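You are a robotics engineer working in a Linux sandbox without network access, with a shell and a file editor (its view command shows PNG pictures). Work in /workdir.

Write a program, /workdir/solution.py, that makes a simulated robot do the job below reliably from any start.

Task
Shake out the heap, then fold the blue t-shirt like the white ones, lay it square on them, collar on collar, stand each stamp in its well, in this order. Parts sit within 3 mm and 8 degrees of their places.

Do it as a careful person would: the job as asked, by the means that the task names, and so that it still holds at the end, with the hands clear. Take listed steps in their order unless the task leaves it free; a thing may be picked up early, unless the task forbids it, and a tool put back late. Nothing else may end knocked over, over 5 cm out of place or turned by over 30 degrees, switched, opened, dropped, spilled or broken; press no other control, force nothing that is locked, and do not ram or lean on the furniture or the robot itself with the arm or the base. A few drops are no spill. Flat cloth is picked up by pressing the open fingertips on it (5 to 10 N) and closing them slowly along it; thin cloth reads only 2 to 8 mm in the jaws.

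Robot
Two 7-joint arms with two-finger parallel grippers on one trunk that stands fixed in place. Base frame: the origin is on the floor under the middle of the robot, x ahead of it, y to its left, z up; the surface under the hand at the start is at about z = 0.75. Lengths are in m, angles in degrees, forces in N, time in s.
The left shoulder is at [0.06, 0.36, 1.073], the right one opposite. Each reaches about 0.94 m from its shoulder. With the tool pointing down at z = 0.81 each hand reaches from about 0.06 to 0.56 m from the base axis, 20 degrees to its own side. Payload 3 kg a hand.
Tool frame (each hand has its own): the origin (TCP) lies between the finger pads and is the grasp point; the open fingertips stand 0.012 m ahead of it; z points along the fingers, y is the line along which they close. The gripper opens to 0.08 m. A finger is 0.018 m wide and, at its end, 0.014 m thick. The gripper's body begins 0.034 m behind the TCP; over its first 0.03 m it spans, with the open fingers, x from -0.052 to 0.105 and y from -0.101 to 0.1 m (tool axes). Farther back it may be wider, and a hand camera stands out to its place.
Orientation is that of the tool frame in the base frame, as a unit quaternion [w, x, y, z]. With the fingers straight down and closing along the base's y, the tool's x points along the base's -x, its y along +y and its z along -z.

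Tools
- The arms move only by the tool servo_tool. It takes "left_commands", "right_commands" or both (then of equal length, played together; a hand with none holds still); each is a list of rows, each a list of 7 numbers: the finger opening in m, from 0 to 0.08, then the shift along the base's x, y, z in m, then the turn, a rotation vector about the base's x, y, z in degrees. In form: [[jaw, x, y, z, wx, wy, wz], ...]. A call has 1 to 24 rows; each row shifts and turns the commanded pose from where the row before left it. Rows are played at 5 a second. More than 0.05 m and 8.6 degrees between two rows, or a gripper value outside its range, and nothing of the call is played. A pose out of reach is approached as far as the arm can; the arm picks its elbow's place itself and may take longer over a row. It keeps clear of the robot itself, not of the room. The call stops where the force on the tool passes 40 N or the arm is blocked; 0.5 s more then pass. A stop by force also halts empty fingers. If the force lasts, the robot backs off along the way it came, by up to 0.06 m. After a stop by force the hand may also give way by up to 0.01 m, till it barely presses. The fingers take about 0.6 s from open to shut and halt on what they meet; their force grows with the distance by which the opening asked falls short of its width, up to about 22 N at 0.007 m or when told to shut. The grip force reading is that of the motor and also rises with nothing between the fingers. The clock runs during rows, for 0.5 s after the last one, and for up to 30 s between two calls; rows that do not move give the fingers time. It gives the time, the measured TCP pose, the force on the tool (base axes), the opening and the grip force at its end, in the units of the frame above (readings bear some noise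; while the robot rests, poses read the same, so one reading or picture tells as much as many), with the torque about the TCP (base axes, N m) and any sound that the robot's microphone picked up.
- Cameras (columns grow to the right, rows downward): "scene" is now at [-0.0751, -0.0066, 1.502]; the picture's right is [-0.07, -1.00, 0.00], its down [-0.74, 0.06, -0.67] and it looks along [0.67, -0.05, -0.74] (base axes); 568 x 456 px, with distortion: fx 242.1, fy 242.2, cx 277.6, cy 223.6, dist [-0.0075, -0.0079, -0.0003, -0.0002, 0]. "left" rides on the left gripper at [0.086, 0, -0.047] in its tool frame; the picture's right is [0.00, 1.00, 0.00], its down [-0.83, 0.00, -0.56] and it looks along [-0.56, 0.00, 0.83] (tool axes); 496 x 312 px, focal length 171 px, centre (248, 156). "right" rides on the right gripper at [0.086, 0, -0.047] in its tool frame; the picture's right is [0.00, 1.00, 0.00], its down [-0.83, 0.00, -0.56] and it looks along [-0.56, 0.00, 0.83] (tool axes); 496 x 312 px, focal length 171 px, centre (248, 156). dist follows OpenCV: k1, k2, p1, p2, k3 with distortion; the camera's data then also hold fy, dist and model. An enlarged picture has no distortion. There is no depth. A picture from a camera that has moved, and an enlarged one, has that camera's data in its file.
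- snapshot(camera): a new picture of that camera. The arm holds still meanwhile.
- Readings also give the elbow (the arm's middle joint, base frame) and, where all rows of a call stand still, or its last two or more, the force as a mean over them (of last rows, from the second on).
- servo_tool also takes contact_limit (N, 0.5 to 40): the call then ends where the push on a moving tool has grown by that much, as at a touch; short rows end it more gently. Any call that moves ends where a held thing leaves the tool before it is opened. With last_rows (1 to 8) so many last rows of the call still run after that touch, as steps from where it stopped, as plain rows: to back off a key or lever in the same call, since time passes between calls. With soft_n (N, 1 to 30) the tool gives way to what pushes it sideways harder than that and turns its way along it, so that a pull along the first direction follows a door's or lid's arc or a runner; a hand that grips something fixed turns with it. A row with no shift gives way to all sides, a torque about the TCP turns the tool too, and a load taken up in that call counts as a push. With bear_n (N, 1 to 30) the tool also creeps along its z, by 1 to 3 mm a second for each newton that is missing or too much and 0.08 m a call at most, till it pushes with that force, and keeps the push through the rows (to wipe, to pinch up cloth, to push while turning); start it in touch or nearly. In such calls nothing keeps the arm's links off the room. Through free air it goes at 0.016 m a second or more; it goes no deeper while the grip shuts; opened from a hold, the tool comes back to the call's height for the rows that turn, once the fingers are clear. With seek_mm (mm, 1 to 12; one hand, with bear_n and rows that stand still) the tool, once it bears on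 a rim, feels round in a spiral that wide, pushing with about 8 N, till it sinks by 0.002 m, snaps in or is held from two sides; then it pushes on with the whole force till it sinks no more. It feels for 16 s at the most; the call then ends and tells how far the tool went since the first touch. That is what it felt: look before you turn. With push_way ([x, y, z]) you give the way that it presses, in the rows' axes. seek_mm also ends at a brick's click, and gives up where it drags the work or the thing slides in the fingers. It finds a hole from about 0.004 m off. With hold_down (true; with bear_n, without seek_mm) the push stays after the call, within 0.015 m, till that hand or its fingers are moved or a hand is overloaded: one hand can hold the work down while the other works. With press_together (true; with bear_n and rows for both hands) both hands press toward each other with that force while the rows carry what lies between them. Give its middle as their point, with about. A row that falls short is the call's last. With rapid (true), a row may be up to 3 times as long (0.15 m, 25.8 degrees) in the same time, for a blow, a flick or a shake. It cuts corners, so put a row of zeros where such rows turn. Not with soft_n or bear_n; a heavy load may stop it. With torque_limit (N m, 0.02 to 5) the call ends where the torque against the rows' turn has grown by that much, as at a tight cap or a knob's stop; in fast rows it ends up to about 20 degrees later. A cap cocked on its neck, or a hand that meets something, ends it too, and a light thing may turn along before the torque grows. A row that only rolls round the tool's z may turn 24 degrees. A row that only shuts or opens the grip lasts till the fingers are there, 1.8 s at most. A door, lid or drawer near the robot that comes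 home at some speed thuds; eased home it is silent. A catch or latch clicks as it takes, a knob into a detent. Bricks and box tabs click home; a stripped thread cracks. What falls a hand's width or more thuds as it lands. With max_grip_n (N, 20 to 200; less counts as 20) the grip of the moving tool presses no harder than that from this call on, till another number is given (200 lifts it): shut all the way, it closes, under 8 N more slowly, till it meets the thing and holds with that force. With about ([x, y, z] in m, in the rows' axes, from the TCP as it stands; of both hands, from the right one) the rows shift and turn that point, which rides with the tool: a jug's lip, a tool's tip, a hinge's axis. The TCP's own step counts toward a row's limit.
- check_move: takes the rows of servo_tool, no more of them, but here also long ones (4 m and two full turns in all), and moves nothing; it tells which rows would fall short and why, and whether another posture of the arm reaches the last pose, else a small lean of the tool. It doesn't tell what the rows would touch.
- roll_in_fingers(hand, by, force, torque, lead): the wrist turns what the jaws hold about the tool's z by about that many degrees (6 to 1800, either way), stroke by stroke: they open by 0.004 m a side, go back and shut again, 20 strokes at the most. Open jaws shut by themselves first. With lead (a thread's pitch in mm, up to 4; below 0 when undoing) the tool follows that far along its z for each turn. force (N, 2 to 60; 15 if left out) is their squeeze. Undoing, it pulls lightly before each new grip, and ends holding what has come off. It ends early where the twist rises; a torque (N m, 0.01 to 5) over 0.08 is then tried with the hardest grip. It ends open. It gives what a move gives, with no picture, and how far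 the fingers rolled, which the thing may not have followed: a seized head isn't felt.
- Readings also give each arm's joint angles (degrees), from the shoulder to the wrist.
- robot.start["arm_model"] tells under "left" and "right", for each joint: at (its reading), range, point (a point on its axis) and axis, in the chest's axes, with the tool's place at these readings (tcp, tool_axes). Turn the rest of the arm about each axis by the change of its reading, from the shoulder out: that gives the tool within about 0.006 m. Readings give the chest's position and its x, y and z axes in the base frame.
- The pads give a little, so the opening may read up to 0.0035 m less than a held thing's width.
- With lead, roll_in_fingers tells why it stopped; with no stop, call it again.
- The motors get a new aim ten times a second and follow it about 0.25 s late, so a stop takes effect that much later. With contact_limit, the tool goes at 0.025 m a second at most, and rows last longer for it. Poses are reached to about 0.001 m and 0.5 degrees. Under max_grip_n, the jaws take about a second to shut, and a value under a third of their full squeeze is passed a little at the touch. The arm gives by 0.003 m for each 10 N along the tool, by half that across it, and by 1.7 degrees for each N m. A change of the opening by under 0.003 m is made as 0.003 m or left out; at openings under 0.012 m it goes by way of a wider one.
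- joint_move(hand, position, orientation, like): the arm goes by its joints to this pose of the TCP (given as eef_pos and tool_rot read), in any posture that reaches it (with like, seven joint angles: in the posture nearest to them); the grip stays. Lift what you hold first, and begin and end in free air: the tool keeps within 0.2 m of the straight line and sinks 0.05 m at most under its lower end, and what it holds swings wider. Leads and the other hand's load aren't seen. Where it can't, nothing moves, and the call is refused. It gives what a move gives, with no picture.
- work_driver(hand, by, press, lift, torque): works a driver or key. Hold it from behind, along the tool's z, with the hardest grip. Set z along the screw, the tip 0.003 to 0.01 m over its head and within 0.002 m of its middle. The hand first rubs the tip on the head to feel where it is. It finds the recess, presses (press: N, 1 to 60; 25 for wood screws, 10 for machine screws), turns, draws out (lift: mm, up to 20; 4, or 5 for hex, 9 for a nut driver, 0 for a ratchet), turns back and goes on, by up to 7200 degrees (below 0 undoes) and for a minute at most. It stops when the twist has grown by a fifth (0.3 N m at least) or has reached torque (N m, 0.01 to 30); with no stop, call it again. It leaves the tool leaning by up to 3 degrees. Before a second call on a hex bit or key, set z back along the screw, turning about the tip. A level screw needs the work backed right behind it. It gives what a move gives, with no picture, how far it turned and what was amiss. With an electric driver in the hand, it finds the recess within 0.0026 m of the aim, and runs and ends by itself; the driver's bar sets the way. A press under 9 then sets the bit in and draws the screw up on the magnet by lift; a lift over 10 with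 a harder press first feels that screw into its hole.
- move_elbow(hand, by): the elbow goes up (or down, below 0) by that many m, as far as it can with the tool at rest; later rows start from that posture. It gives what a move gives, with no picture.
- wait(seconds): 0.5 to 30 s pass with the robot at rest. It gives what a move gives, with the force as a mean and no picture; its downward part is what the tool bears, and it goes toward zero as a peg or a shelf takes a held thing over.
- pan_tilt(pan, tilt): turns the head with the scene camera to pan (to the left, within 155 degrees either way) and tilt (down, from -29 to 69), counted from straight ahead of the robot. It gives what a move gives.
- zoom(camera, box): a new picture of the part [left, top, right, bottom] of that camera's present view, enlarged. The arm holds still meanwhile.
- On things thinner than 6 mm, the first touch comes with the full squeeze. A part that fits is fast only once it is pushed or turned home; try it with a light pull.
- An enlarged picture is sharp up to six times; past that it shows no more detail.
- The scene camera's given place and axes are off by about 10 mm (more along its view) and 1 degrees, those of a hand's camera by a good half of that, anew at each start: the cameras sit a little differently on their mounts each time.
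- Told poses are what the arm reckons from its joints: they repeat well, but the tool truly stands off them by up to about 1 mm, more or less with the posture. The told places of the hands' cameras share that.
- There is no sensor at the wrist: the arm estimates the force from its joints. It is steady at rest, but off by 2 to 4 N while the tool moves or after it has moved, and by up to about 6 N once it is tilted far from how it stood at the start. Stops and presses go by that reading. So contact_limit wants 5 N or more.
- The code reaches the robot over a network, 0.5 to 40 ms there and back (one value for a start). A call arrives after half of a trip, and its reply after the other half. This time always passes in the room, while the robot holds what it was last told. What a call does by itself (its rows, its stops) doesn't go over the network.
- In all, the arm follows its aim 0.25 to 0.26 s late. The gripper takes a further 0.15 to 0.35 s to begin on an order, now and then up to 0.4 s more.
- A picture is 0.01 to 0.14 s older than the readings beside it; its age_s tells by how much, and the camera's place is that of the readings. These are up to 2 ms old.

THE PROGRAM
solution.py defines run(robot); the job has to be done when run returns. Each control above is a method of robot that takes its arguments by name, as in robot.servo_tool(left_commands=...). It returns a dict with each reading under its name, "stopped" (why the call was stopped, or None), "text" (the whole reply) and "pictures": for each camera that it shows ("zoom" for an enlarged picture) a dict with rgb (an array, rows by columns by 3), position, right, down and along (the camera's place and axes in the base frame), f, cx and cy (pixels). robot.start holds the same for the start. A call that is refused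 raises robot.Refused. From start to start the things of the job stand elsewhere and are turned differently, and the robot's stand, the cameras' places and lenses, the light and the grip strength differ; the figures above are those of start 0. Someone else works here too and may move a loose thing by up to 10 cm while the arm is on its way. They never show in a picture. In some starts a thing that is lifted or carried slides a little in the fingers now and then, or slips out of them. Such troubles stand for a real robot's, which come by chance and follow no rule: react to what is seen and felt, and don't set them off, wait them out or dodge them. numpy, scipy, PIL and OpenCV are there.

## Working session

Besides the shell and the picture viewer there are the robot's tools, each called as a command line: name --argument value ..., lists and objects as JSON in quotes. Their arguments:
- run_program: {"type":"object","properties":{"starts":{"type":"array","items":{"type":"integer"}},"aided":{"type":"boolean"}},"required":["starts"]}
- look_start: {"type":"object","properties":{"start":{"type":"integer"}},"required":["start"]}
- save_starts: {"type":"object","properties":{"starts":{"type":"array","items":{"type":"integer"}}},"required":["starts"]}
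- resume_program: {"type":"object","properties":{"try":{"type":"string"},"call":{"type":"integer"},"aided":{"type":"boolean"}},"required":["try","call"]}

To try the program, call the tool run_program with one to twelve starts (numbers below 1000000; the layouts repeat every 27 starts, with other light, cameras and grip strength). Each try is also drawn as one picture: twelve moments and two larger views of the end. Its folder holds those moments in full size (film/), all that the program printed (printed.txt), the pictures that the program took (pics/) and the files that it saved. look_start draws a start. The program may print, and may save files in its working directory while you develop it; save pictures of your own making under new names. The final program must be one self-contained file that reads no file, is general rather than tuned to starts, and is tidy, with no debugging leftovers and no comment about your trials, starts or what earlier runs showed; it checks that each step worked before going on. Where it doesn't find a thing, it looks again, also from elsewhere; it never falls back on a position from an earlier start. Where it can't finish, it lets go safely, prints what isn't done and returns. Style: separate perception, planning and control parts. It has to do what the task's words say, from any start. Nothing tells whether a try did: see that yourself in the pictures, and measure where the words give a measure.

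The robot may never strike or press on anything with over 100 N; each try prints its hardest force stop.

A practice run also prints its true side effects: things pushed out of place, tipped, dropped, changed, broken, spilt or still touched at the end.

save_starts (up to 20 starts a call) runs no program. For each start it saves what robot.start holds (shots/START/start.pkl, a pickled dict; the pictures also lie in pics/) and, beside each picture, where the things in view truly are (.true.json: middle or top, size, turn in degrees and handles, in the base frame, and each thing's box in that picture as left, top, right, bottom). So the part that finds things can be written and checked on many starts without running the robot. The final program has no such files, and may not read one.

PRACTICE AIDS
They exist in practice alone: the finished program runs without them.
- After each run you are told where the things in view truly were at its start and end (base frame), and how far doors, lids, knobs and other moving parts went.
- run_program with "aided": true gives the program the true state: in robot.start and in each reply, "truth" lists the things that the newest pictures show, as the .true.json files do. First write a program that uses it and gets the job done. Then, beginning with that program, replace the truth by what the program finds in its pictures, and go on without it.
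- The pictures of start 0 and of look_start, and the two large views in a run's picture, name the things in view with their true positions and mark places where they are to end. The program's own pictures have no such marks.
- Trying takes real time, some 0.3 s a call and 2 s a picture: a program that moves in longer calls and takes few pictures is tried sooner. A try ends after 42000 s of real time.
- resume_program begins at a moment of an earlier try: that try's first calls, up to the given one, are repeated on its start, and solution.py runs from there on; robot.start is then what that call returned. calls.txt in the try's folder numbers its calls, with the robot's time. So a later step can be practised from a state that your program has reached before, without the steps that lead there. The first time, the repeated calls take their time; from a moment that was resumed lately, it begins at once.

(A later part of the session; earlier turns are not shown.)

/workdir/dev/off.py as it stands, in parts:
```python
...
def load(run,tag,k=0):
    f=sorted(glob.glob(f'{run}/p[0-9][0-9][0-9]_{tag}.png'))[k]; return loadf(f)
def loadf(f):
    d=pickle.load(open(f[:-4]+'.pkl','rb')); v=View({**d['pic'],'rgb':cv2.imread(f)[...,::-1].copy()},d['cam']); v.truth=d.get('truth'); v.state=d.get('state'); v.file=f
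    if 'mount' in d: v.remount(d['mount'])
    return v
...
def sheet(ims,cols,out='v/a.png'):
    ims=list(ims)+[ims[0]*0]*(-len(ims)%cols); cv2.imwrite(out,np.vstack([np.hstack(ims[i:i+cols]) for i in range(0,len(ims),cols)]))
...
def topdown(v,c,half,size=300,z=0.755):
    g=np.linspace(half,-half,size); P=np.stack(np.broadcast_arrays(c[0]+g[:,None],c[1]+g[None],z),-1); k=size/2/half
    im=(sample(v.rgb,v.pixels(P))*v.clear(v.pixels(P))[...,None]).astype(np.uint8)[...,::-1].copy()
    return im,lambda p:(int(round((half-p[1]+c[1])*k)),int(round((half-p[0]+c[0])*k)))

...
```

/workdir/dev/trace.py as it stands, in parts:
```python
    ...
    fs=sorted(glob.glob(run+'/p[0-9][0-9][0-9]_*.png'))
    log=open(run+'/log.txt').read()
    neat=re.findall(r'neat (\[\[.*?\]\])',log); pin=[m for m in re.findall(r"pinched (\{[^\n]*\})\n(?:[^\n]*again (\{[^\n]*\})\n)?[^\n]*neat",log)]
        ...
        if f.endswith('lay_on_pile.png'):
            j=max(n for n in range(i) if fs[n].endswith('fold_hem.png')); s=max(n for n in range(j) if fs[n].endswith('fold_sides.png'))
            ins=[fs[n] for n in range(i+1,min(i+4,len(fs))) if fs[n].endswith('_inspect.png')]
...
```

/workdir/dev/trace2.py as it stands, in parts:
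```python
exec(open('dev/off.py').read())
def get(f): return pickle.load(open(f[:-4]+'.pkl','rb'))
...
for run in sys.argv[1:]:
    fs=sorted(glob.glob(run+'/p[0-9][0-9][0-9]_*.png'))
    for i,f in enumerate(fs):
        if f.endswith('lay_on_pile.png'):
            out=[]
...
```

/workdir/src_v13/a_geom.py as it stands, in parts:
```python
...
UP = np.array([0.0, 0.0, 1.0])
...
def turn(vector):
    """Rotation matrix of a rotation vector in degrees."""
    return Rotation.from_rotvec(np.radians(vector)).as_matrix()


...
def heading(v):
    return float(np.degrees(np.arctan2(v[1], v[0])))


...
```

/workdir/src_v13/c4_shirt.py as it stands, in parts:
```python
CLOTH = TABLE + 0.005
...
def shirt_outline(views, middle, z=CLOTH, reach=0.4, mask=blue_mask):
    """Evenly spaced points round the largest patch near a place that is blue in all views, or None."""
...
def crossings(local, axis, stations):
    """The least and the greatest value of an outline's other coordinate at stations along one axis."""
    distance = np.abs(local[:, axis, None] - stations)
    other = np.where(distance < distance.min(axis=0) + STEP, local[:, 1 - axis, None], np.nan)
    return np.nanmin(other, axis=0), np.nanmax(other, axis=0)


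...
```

View /workdir/v/a.png

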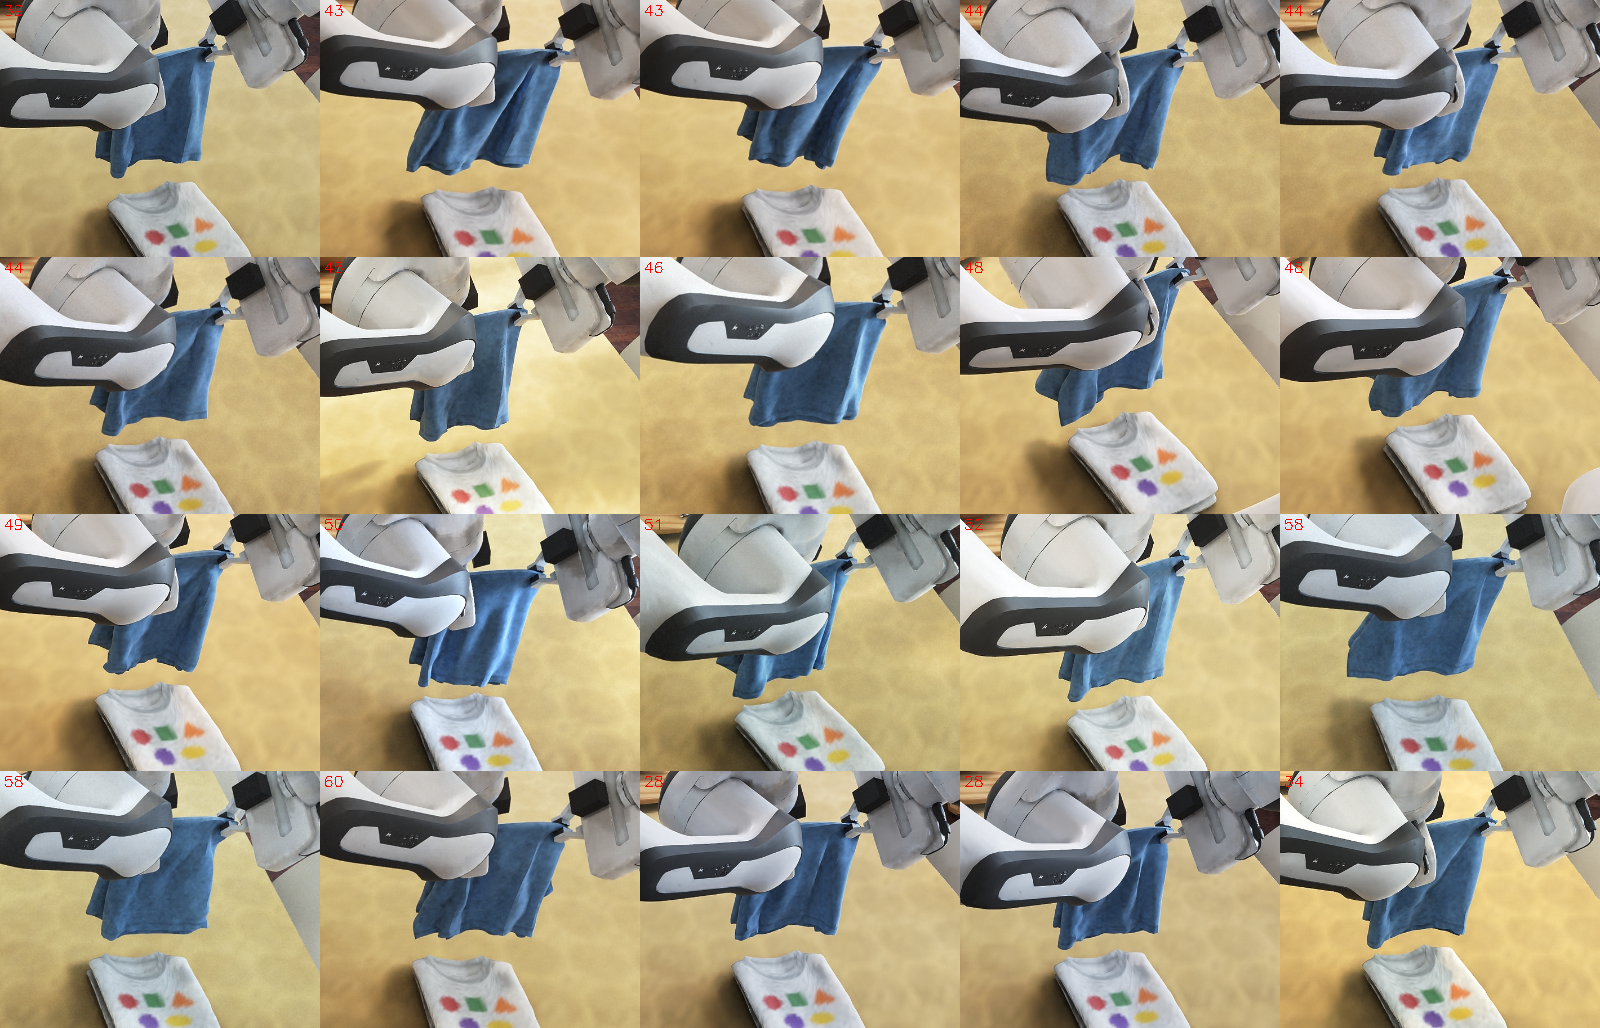

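```bash
cd /workdir; cat > dev/trace3.py <<'E'
exec(open('dev/off.py').read())
def get(f): return pickle.load(open(f[:-4]+'.pkl','rb'))
items=[]
for run in sys.argv[1:]:
    fs=sorted(glob.glob(run+'/p[0-9][0-9][0-9]_*.png'))
    L=open(run+'/log.txt').read().split('\n'); pr=[]
    for n,l in enumerate(L):
        if ' pile [' in l:
            m=n+1
            if 'press' in L[m]:
                P={}
                while 'press' in L[m]: P.update(eval(L[m].split('press')[1])); m+=1
                pr.append((P,eval(L[m].split('pinched')[1])))
    k=0
    for i,f in enumerate(fs):
        if f.endswith('lay_on_pile.png'):
            j=max(n for n in range(i) if fs[n].endswith('fold_hem.png')); s=max(n for n in range(j) if fs[n].endswith('fold_sides.png'))
            P,W=pr[k]; k+=1; c=(np.array(P['l'][0])+P['r'][0])/2
            ims=[]
            for g in (fs[s],fs[j]):
                im,px=topdown(loadf(g),c[:2]+[-0.02,0],0.13,200,0.765)
                for h in 'lr': cv2.circle(im,px(P[h][0]),2,(0,0,255),-1)
                ims.append(im)
            im=np.vstack(ims); cv2.putText(im,'%s l%.1f r%.1f'%(run[-2:],W['l']*1000,W['r']*1000),(3,15),0,0.55,(0,0,255),2)
            items.append((W['l'],im,run[-2:],P,W))
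items.sort(key=lambda t:t[0])
for w,_,n,P,W in items: print(n,W,'z',P['l'][0][2],P['r'][0][2],'F',P['l'][1],P['r'][1],'gap',round(P['l'][0][1]-P['r'][0][1],3),'y',round(P['l'][0][1],2))
sheet([t[1] for t in items[:8]+items[-8:]],8)
E
python dev/trace3.py runs/030_start* runs/027_start*
```

```text
44 {'l': 0.0028, 'r': 0.0059} z 0.7719 0.7714 F 6.4 6.5 gap 0.135 y -0.07
51 {'l': 0.0029, 'r': 0.0058} z 0.7712 0.7711 F 5.2 5.4 gap 0.138 y -0.11
48 {'l': 0.0029, 'r': 0.0061} z 0.7721 0.7715 F 4.2 5.1 gap 0.132 y -0.07
48 {'l': 0.0032, 'r': 0.0075} z 0.7731 0.7699 F 10.0 6.7 gap 0.125 y -0.08
48 {'l': 0.0035, 'r': 0.0067} z 0.7716 0.7709 F 5.7 7.5 gap 0.139 y -0.06
37 {'l': 0.0038, 'r': 0.0065} z 0.7719 0.7718 F 7.7 6.7 gap 0.127 y 0.02
43 {'l': 0.0039, 'r': 0.0062} z 0.7725 0.7715 F 5.5 4.9 gap 0.131 y -0.01
58 {'l': 0.004, 'r': 0.0063} z 0.7707 0.7712 F 5.8 5.7 gap 0.122 y -0.0
60 {'l': 0.004, 'r': 0.0061} z 0.7719 0.7717 F 4.8 8.2 gap 0.14 y -0.02
49 {'l': 0.0042, 'r': 0.0066} z 0.7726 0.7708 F 7.2 8.9 gap 0.127 y -0.02
34 {'l': 0.0045, 'r': 0.0078} z 0.772 0.7718 F 6.6 5.4 gap 0.141 y -0.06
53 {'l': 0.0046, 'r': 0.007} z 0.772 0.7714 F 5.5 5.2 gap 0.137 y -0.01
28 {'l': 0.0049, 'r': 0.0067} z 0.7716 0.7721 F 8.0 5.9 gap 0.125 y -0.12
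45 {'l': 0.0051, 'r': 0.006} z 0.7721 0.7714 F 4.3 7.6 gap 0.132 y -0.08
28 {'l': 0.0052, 'r': 0.0055} z 0.772 0.7717 F 6.9 4.6 gap 0.131 y -0.12
44 {'l': 0.0053, 'r': 0.0048} z 0.7721 0.7719 F 5.0 8.5 gap 0.137 y -0.06
35 {'l': 0.0053, 'r': 0.0056} z 0.7722 0.7713 F 5.4 7.2 gap 0.138 y -0.07
39 {'l': 0.0055, 'r': 0.0059} z 0.7723 0.7715 F 4.3 7.2 gap 0.134 y -0.07
52 {'l': 0.0055, 'r': 0.007} z 0.7727 0.7717 F 5.3 4.9 gap 0.126 y -0.14
58 {'l': 0.0055, 'r': 0.0065} z 0.7704 0.7709 F 8.5 6.2 gap 0.137 y 0.0
48 {'l': 0.0055, 'r': 0.0061} z 0.7714 0.7721 F 4.3 6.3 gap 0.128 y -0.08
44 {'l': 0.0056, 'r': 0.0053} z 0.7728 0.7716 F 5.1 5.3 gap 0.121 y -0.06
40 {'l': 0.0057, 'r': 0.0062} z 0.7718 0.7725 F 6.7 6.0 gap 0.132 y -0.02
42 {'l': 0.0057, 'r': 0.0071} z 0.7714 0.7717 F 7.2 4.7 gap 0.128 y 0.03
46 {'l': 0.0059, 'r': 0.0053} z 0.7722 0.7719 F 5.6 6.2 gap 0.137 y -0.07
38 {'l': 0.006, 'r': 0.0063} z 0.7718 0.7714 F 5.1 4.5 gap 0.128 y -0.07
41 {'l': 0.006, 'r': 0.0062} z 0.7712 0.7709 F 6.1 6.1 gap 0.135 y -0.07
48 {'l': 0.0061, 'r': 0.0061} z 0.7712 0.7711 F 6.3 4.2 gap 0.138 y -0.07
43 {'l': 0.0062, 'r': 0.0057} z 0.772 0.7713 F 5.4 6.8 gap 0.135 y 0.01
50 {'l': 0.0065, 'r': 0.0062} z 0.7722 0.7706 F 6.7 5.4 gap 0.134 y -0.02
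34 {'l': 0.0066, 'r': 0.007} z 0.7718 0.7717 F 5.3 6.2 gap 0.132 y -0.06
```

View /workdir/v/a.png

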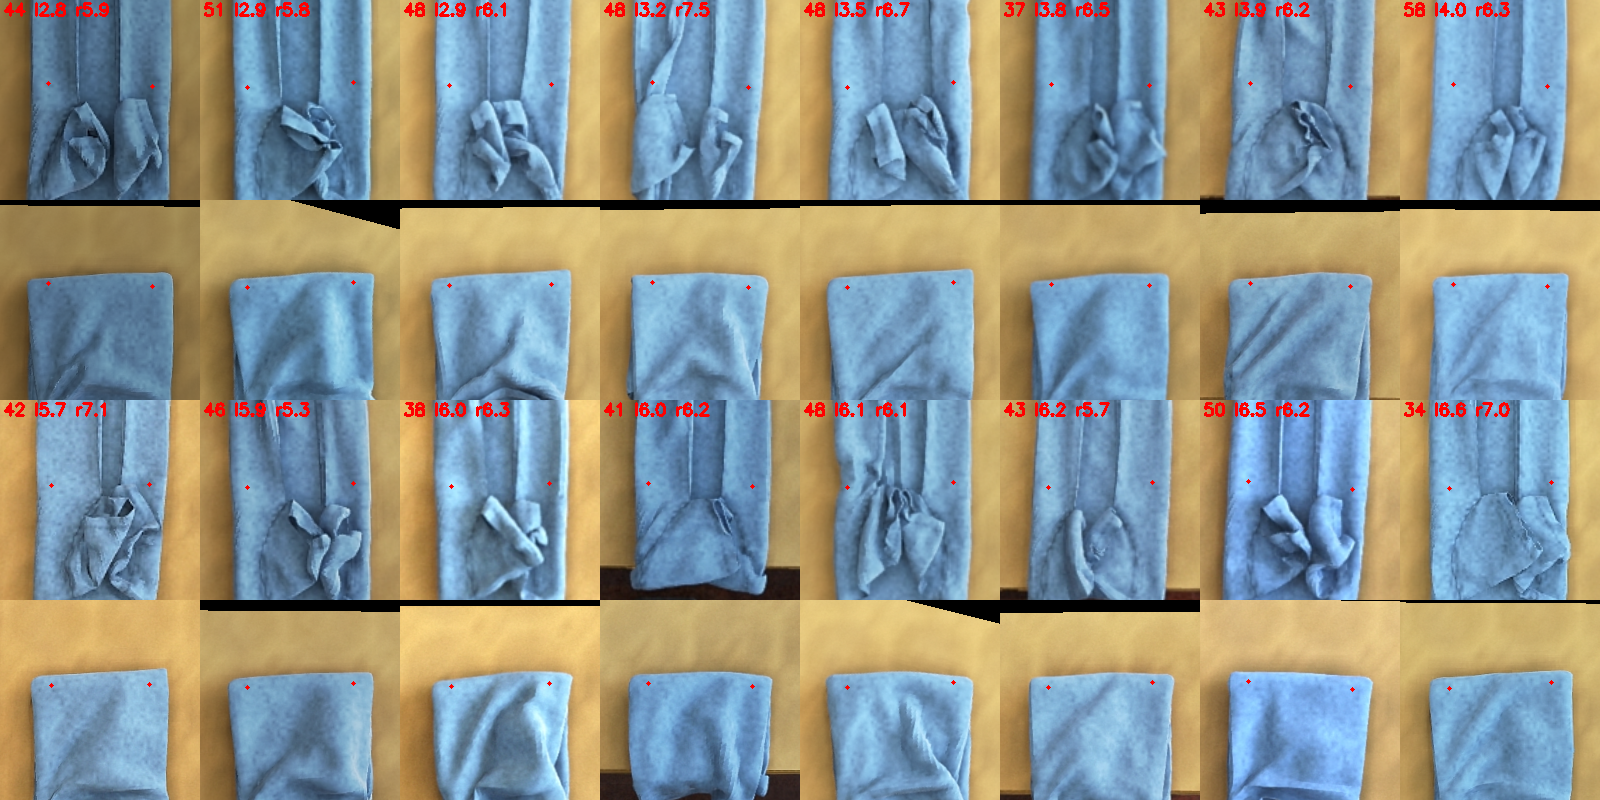

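```bash
cd /workdir; cat > dev/trace4.py <<'E'
exec(open('dev/off.py').read())
rows=[]
for run in sys.argv[1:]:
    fs=sorted(glob.glob(run+'/p[0-9][0-9][0-9]_*.png'))
    L=open(run+'/log.txt').read().split('\n'); pr=[]
    for n,l in enumerate(L):
        if ' pile [' in l:
            m=n+1
            if 'press' in L[m]:
                P={}
                while 'press' in L[m]: P.update(eval(L[m].split('press')[1])); m+=1
                pr.append((P,eval(L[m].split('pinched')[1])))
    k=0
    for i,f in enumerate(fs):
        if f.endswith('lay_on_pile.png') and k<len(pr):
            j=max(n for n in range(i) if fs[n].endswith('fold_hem.png'))
            P,W=pr[k]; k+=1; c=(np.array(P['l'][0])+P['r'][0])/2
            o=shirt_outline([loadf(fs[j])],c-[0.1,0,0],CLOTH)
            ax=turn((heading(np.array(P['l'][0])-P['r'][0])-90)*UP); r=[]
            for h,s in (('l',1),('r',-1)):
                loc=(o-P[h][0])@ax
                depth=np.mean(crossings(loc,1,np.linspace(-0.009,0.009,5)-0.003*s)[1]); side=s*crossings(loc,0,np.array([-0.01]))[s>0][0]
                r+=[W[h]*1000,depth*1000,side*1000]
            rows.append(r+[int(run.split('start')[1]),int(run[5:8])])
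rows=np.array(sorted(rows)); np.set_printoptions(precision=1)
print(rows); np.set_printoptions(precision=2); print(np.corrcoef(rows[:,:6].T)[[0,3]])
print(rows.mean(0))
E
python dev/trace4.py runs/030_start* runs/027_start* runs/025_start*
```

```text
[[ 2.8  9.7 28.2  5.9 19.1 29.7 44.  30. ]
 [ 2.9 12.5 25.8  6.1 18.6 27.7 48.  27. ]
 [ 2.9 13.  24.5  5.8 15.4 27.9 51.  30. ]
 [ 3.2 11.7 27.2  7.5 18.7 26.3 48.  30. ]
 [ 3.5 15.2 27.4  6.7 17.4 27.1 48.  30. ]
 [ 3.8  7.6 27.6  6.5 16.6 27.4 37.  27. ]
 [ 3.9  8.1 28.5  6.2 18.3 28.6 43.  30. ]
 [ 4.  10.8 23.5  6.1 15.6 27.2 60.  30. ]
 [ 4.  11.8 26.9  6.3 17.6 28.  58.  30. ]
 [ 4.2 15.5 28.2  6.6 19.  28.2 49.  30. ]
 [ 4.5 11.5 27.5  7.8 19.7 25.6 34.  27. ]
 [ 4.6 10.5 26.   7.  16.1 26.9 53.  27. ]
 [ 4.8 12.6 27.7  6.3 17.7 25.7 36.  25. ]
 [ 4.9 11.5 25.2  6.7 15.8 27.6 28.  27. ]
 [ 5.  14.4 26.1  7.3 17.  26.4 27.  25. ]
 [ 5.1 11.5 24.3  6.  17.  27.9 45.  30. ]
 [ 5.2 16.9 27.2  5.5 15.7 28.3 28.  27. ]
 [ 5.3 11.3 26.9  5.6 14.9 27.8 35.  27. ]
 [ 5.3 14.9 25.8  4.8 16.6 26.8 44.  30. ]
 [ 5.5 12.4 26.6  6.5 15.6 27.1 58.  30. ]
 [ 5.5 13.2 27.9  5.9 14.8 28.  39.  30. ]
 [ 5.5 15.1 28.7  7.  19.1 28.5 52.  30. ]
 [ 5.5 15.4 29.3  6.1 14.6 27.6 48.  27. ]
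 [ 5.6 18.8 27.8  5.3 14.9 26.9 44.  30. ]
 [ 5.7 11.2 27.5  6.2 16.5 28.4 40.  27. ]
 [ 5.7 14.1 26.1  7.1 20.7 27.  42.  27. ]
 [ 5.7 14.2 26.9  5.7 15.6 27.3 31.  25. ]
 [ 5.8 15.6 27.   3.4  9.2 29.  16.  25. ]
 [ 5.9 14.3 26.4  5.3 14.8 27.5 46.  30. ]
 [ 6.  10.8 25.9  6.3 17.  27.9 38.  27. ]
 [ 6.  14.7 26.2  6.2 17.6 27.  41.  27. ]
 [ 6.1 18.6 26.1  6.1 11.2 27.2 48.  27. ]
 [ 6.2 14.8 27.2  6.1 11.7 28.1 29.  25. ]
 [ 6.2 14.8 27.1  5.7 13.9 28.7 43.  30. ]
 [ 6.4 14.2 25.3  6.4 16.8 24.6 25.  25. ]
 [ 6.4 15.4 26.3  6.4 19.8 26.  30.  25. ]
 [ 6.5 14.  26.9  6.2 18.8 27.5 50.  30. ]
 [ 6.6 15.1 28.4  7.  16.5 29.4 34.  27. ]
 [ 6.8 13.4 27.7  6.4 12.7 26.6 30.  25. ]
 [ 7.  16.5 27.9  5.5 10.4 28.7 20.  25. ]
 [ 7.4 14.6 28.1  6.1 14.2 28.  32.  25. ]]
[[ 1.    0.52  0.15 -0.2  -0.44 -0.03]
 [-0.2  -0.29  0.06  1.    0.61 -0.38]]
[ 5.22 13.47 26.87  6.19 16.18 27.52 40.29 27.76]
```

```bash
cd /workdir && wc -l src/*.py && cat src/d3_shirt_plan.py
```

```text
    84 src/a_geom.py
   115 src/b_view.py
    79 src/c1_edges.py
   260 src/c2_stamps.py
    60 src/c3_table.py
   153 src/c4_shirt.py
   140 src/d1_reach.py
    97 src/d2_stamp_plan.py
   266 src/d3_shirt_plan.py
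   202 src/e1_arms.py
   129 src/e2_survey.py
   155 src/e3_stamps.py
   402 src/e4_shirt.py
    34 src/f_main.py
  2176 total
OPEN_EDGE = Polynomial([0.158, -0.02])
FOLDED_EDGE = Polynomial([0.082, 0.012])
CREASE = 0.202
TILTS = np.array(list(product((0, -8, -15, 8, 16, 22, 28, 34, 40, 46), (0, -15, 15))))
COST_LIMIT = 12.0
FOLD_INSET = 0.027
LIFT = ((0.016, 0.014, 0), (0.02, 0.045, 0), (0.04, 0.11, 0), (0.095, 0.2, 0), (0.1, 0.28, 0))
DRAPE = ((0.53, 1.14, 26), (0.485, 0.93, 26), (0.195, 0.73, 26), (-0.155, 0.43, 28), (-0.42, 0.17, 32))


@dataclass
class Grip:
    """The path of the fingertips from a pinch on, the opening before it, and the hand's wished heading."""
    path: np.ndarray
    jaw: float
    az: float
    slack: float = 45.0
    period: float = 180.0


@dataclass
class Stance:
    """A heading with which a hand may follow a grip. Poses, their costs and the balls that cover the arm are
    listed by point of the path and by tilt; raised has the balls for the hand's way in and out."""
    cost: float
    poses: Pose
    costs: np.ndarray
    balls: np.ndarray
    raised: np.ndarray

    @cached_property
    def least_cost(self):
        return self.cost + path_cost(self.costs.min(axis=1))


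def path_cost(costs):
    return 0.8 * costs[0] + 0.7 * max(costs)


def best_stances(hand, grip, present, obstacles):
    lean, roll = TILTS.T
    tips = 0.012 * np.cos(np.radians(lean)) + 0.008 * np.sin(np.radians(abs(lean)))
    stances = []
    for az in np.round(wrist_middle(hand, grip.path[0]) / 15) * 15 + grip.az % 15 + np.arange(-180, 166, 15):
        poses = Pose(grip.path[:, None] + tips[:, None] * UP, az, lean, roll, grip.jaw)
        balls, raised = (arm_balls(hand, poses.but(p=p))[0] for p in (poses.p, poses.p * [1, 1, 0] + TRAVEL_HEIGHT * UP))
        costs = (pose_cost(hand, poses, obstacles) + np.maximum(0, -lean) / 30
                 + 500 * np.maximum(0, TABLE + 0.05 - balls[..., :5, 2].min(axis=-1)))
        costs[0] += np.where(roll == 0, np.maximum(0, lean - 28) / 6, np.inf)
        cost = abs(az - present.az) / 300 + (wrap(az - grip.az, grip.period) / grip.slack) ** 2
        stances.append(Stance(cost, poses, costs, balls, raised))
    return sorted(stances, key=lambda stance: stance.least_cost)[:18]


def crowding(first, second):
    """The cost of two arms' closeness, for each pair of their sets of balls."""
    gaps = cdist(first[..., :3].reshape(-1, 3), second[..., :3].reshape(-1, 3)).reshape(first.shape[:2] + second.shape[:2])
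    gaps = ((gaps - second[0, :, 3]).min(axis=3) - first[0, :, 3:]).min(axis=1)
    return 40 * np.maximum(0, 0.06 - gaps) + 1000 * np.maximum(0, 0.038 - gaps)


def choose_tilts(stances):
    """The cost and each hand's poses if, point by point, the hands take the best tilts for their stances."""
    count, chosen, totals = len(stances[0].costs), [], []
    for point in range(count):
        costs = [stance.costs[point] + (np.sum((TILTS - TILTS[chosen[-1][i]]) ** 2, axis=1) / 400 if chosen else 0)
                 for i, stance in enumerate(stances)]
        fair = [np.nonzero(cost < cost.min() + 5)[0] for cost in costs]
        total = costs[0][fair[0]]
        if len(stances) == 2:
            crowded = crowding(stances[0].balls[point, fair[0]], stances[1].balls[point, fair[1]])
            if point in (0, count - 1):
                crowded = np.maximum(crowded, crowding(stances[0].raised[point, fair[0]], stances[1].raised[point, fair[1]]))
            total = total[:, None] + costs[1][fair[1]] + crowded
        chosen.append([tilts[i] for tilts, i in zip(fair, np.unravel_index(total.argmin(), total.shape))])
        totals.append(total.min())
    return (sum(stance.cost for stance in stances) + path_cost(totals),
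            [[Pose(stance.poses.p[point, tilt], stance.poses.az, *TILTS[tilt], stance.poses.jaw) for point, tilt in enumerate(tilts)]
             for stance, tilts in zip(stances, zip(*chosen))])


def plan_grips(grips, hands, present, obstacles):
    """The cost and each hand's poses for doing the grips at the same time."""
    least, plan = np.inf, None
    for stances in product(*[best_stances(hand, grip, present[hand], obstacles) for hand, grip in zip(hands, grips)]):
        if sum(stance.least_cost for stance in stances) < least:
            cost, poses = choose_tilts(stances)
            if cost < least:
                least, plan = cost, dict(zip(hands, poses))
    return least, plan


def fold_plans(grips, present, obstacles):
    """The workable plans for doing the grips, one for each choice of hands, best first."""
    plans = sorted((plan_grips(grips, hands, present, obstacles) for hands in permutations(HANDS, len(grips))), key=lambda plan: plan[0])
    for cost, plan in plans[:1]: LOG("    plan", round(cost, 1), *[(h[0], round(q[0].az), [int(p.lean) for p in q[::3]], int(sum(p.roll for p in q) / 15)) for h, q in plan.items()])  #D
    return [plan for cost, plan in plans if cost < 2 * COST_LIMIT]


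def tip_grip(hand, point, inward):
    """Pinches a corner so that the cloth will lead toward the other hand when both point ahead."""
    return Grip(point + np.outer((0.001, 0.06), UP), 0.035, inward + (70 if hand == "left" else -90), period=360)


def arc(start, end, height):
    angles = np.linspace(0, np.pi, 7)[:, None]
    return start + (end - start) * (1 - np.cos(angles)) / 2 + height * np.linalg.norm(end - start) / 2 * np.sin(angles) * UP


def floor_at(points, board):
    """The height of what lies under points: the table, or the board that has this corner."""
    offset = np.asarray(points)[..., :2] - board
    return TABLE + BOARD[2] * np.all((offset > 0) & (offset < BOARD[:2]), axis=-1)


def footing(points, board):
    """How far pinches at these points are from having one finger on the board and the other beside it."""
    x, y = (points[:, :2] - board).T
    return np.max([np.minimum(x - 0.008, y - 0.025), -y - 0.04, x - BOARD[0] - 0.02], axis=0)


def folding_place(edge, board, pile):
    """Where the open shirt is laid: a sleeve either well on the board or clear of it, the other clear of the pile,
    the hem in reach and, as far as can be, the collar on the table."""
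    def cost(frame):
        left, right = (np.linalg.norm((frame.world([0.016, -0.06 * SIDE[hand], 0]) - SHOULDER[hand])[:2]) for hand in HANDS)
        overhang = edge - frame.world([SHIRT_LENGTH, 0, 0])[0]
        excess = np.array([(left - 0.85) / 0.01, (right - 0.8) / 0.01, (overhang + 0.01) / 0.025,
                           (pile_outline(pile)[:, 1].max() + 0.24 - frame.p[1]) / 0.01])
        return np.sum(np.maximum(0, excess) ** 2) + 10 * max(left - 0.05, right)

    return min((Body([x, board[1] - y, CLOTH], turn(angle * UP))
                for x in np.arange(0.77, 0.95, 0.005) for y, angle in ((0.168, 176), (0.24, 182))), key=cost)


def holding_reach(z):
    return np.interp(z, (0.8, 1.0, 1.2, 1.37), (0.885, 0.925, 0.925, 0.885))


def holding_pose(hand, point):
    """The pose in which a hand holds cloth up at a point."""
    line = np.asarray(point) - SHOULDER[hand]
    reach = np.linalg.norm(line[:2])
    lean = np.interp(reach, (0.55, 0.88), (0, 40)) + np.interp(point[2], (0.85, 1.35), (0, np.interp(reach, (0.35, 0.6), (10, 50))))
    return Pose(point - max(0, reach - holding_reach(point[2])) * unit(at_height(line, 0)), heading(line) + 5 * SIDE[hand], lean, jaw=0)


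def holding_leg(middle, width, step):
    """Both hands side by side about a middle, or as near to it as both reach."""
    ahead = SHOULDER["left"][0] + np.sqrt(holding_reach(middle[2]) ** 2 - (abs(middle[1]) + SHOULDER["left"][1] - width / 2) ** 2)
    spots = {hand: [min(middle[0], ahead), middle[1] + SIDE[hand] * width / 2, middle[2]] for hand in HANDS}
    return {**{hand: holding_pose(hand, np.array(spot)) for hand, spot in spots.items()}, "step": step}


def corner_grip(point):
    """Pinches a corner of the hem."""
    return Grip(np.array([at_height(point, TABLE + 0.001), at_height(point, TABLE + 0.06)]), 0.035, 0, period=360)


def sleeve_spot(rim, frame, side, board, obstacles):
    """Where a sleeve with this rim is pinched: far out, toward the shoulder, and with both fingers on one level."""
    insets = np.repeat((0.021, 0.015, 0.009), len(rim))
    spots = np.tile(rim, (3, 1)) - np.outer(side * insets, frame.R[:, 1]) - 0.005 * frame.R[:, 0]
    room = np.minimum(0.03, ball_gap(balls_at(spots[:, None] + 0.01 * UP, 0), obstacles))
    merit = frame.local(spots) @ [0.28, side, 0] + 1.5 * insets + 3 * room + 4 * np.clip(footing(spots, board), -0.01, 0)
    return spots[np.argmax(merit)]


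def hem_spot(rim, frame, side, board):
    """Where a corner of the hem with this rim is pinched: near its edge, but with no finger on the board beside it."""
    x, y, _ = frame.local(rim).T * [[1], [side], [1]]
    corner = rim[np.argmax(np.where(y > y.max() - 0.016, y - 0.7 * x, -np.inf))]
    spots = corner + 0.024 * frame.R[:, 0] - np.outer(side * np.linspace(0.014, 0.024, 6), frame.R[:, 1])
    return spots[np.argmax(np.minimum(footing(spots, board), -0.005))]


def side_grips(outline, frame, side, edge, board, obstacles):
    """Folds over the sleeve and the hem's corner on one side, as far as they stick out, and strokes them down."""
    def excess(points):
        x, y, _ = frame.local(points).T
        return side * y - FOLDED_EDGE(x)

    def grip(spot, bend, stroke, slack):
        way, nudge = 2 * (excess(spot) - bend), 1.7 * excess(spot) + 0.03
        ends = ((way, 0.026), (way + stroke, 0.019)) if way > nudge / 3 else ((nudge, 0.016), (nudge, 0.03))
        goal, out = (at_height(spot - side * way * frame.R[:, 1], TABLE + height) for way, height in ends)
        path = np.vstack([arc(at_height(spot, floor_at(spot, board) + 0.001), goal, 0.7), out])
        return Grip(path, 0.035, heading(frame.R[:, 0]), slack)

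    loose = outline[(excess(outline) > 0.018) & (outline[:, 0] > edge + 0.008)]
    stations, grips = frame.local(loose)[:, 0], []
    if len(rim := loose[stations > 0.22]):
        grips.append(grip(sleeve_spot(rim, frame, side, board, obstacles), 0.0265 + 0.0025 * side, 0.05, 60))
    if len(rim := loose[stations < 0.15]):
        grips.append(grip(hem_spot(rim, frame, side, board), 0.023, 0.035, 20))
    return grips


def end_corners(outline, frame, inset):
    """How far from the axis of a panel, which points toward the robot, each hand pinches the panel's far end."""
    return {hand: -SIDE[hand] * (side_edge(outline, frame, -SIDE[hand], np.array([0.03]))[0] - inset) for hand in HANDS}


def hem_grips(outline, frame):
    """Folds the lower part of the long strip over toward the collar."""
    over = arc(np.array([0.016, 0, 0.02]), np.array([2 * CREASE - 0.016, 0.008, 0.03]), 0.7)
    return [Grip(frame.world(np.vstack([[0.016, 0, -0.001], over, over[-1] + 0.03 * UP]) + [0, y, 0]), 0.032, heading(frame.R[:, 1]), 90)
            for y in end_corners(outline, frame, 0.018).values()]


def hinging_pose(hand, point, ahead, pitch):
    """The pose in which a hand holds its end of the fold of a packet that lies along a heading.

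    The fingers close along that heading and point ahead by pitch, as far as the shoulders leave room for the wrist;
    they point inward to keep the side flaps in."""
    lean = np.interp(point[2], (TABLE + 0.03, TABLE + 0.1), (-12 - 2 * SIDE[hand], -24))
    own, other = (np.linalg.norm((point - SHOULDER[name])[:2]) for name in (hand, other_hand(hand)))
    room = np.clip(min((own - 0.3) / 0.2, (other - 0.21) / 0.12), 0, 1)
    return Pose(point, ahead + 90 * SIDE[hand], lean, -pitch * room * SIDE[hand], jaw=0.04)


def stacking_plan(outline, packet, length, pile):
    """Each hand's poses that take the packet by its fold and hang it over the pile, and those that lay it down face up."""
    corners, hanging, laying = end_corners(outline, packet, FOLD_INSET), {}, {}
    for hand, y in corners.items():
        across = SIDE[hand] * (corners["right"] - corners["left"] + 0.004) / 2
        over, *laying[hand] = [hinging_pose(hand, pile.world([x * length, across, z * length]), heading(pile.R[:, 0]), pitch)
                               for x, z, pitch in DRAPE]
        hanging[hand] = [hinging_pose(hand, packet.world([x, y, z]), heading(-packet.R[:, 0]), pitch) for x, z, pitch in LIFT] + [over]
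    return hanging, laying


def stacking_cost(pile, outline, edge):
    """How badly the pile would lie for both hands to lay on it the packet with this outline; under 1 is good."""
    reach = [np.linalg.norm((pile.world([x * PILE_LENGTH, 0.068, 0]) - SHOULDER["left"])[:2]) for x, *_ in (DRAPE[0], DRAPE[-1])]
    rim = pile_outline(pile)
    excess = np.array([(reach[0] - 0.885) / 0.02, (reach[1] - 0.845) / 0.02, (abs(heading(pile.R[:, 0]) - 4) - 4) / 25,
                       (depth_inside(outline[::8], rim).max() + 0.035) / 0.025, (edge + 0.01 - rim[:, 0].min()) / 0.025])
    return np.linalg.norm(np.maximum(0, excess))


def pushing_pose(pile, side, lean, along, across, height):
    """The right hand's pose with its fingertips' front edges at a place beside the pile, facing its left (side 1) or right."""
    cos, sin = direction(lean)
    point = pile.world([along, -side * (across + 0.009 * cos + 0.012 * sin), 0])
    return Pose(at_height(point, height + 0.012 * cos - 0.009 * sin), heading(pile.R[:, 0]) - 180 - 90 * side, lean)


def plan_push(pile, side, lean, cost):
    """The right hand's poses that push the pile sideways (1: to its left) with both fingertips, along the arc
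    whose end has the least cost, and where the pile will then lie."""
    def pose(body, line):
        return pushing_pose(body, side, lean, np.clip(line, -0.05, 0.025), PILE_WIDTH / 2, TABLE + 0.011)

    options = []
    for drift, bend in product(range(-24, 25, 6), np.linspace(-5, 5, 11)):
        line = 0.012 * side * bend - np.tan(np.radians(drift)) * PILE_WIDTH / 2
        if -0.08 < line < 0.062:
            step = Body(at_height(0.01 * direction(side * (90 - drift)), 0), turn(np.degrees(0.01 * bend) * UP))
            track = list(accumulate([step] * 32, combined, initial=pile))
            effort = pose_cost("right", pose(pile, line)) + abs(drift) / 100 + abs(bend) / 30
            costs = np.array([cost(body) for body in track[1:]])
            setbacks = np.maximum.accumulate(costs - np.minimum.accumulate(costs))
            options += [(costs[n] + n / 40 + effort, line, track[:n + 2]) for n in np.nonzero(setbacks < 0.5)[0]]
    _, line, track = min(options, key=lambda option: option[0])
    return [pose(pile, line).but(by=-0.025 * side * pile.R[:, 1])] + [pose(body, line) for body in track[::-2][::-1]], track[-1]
```

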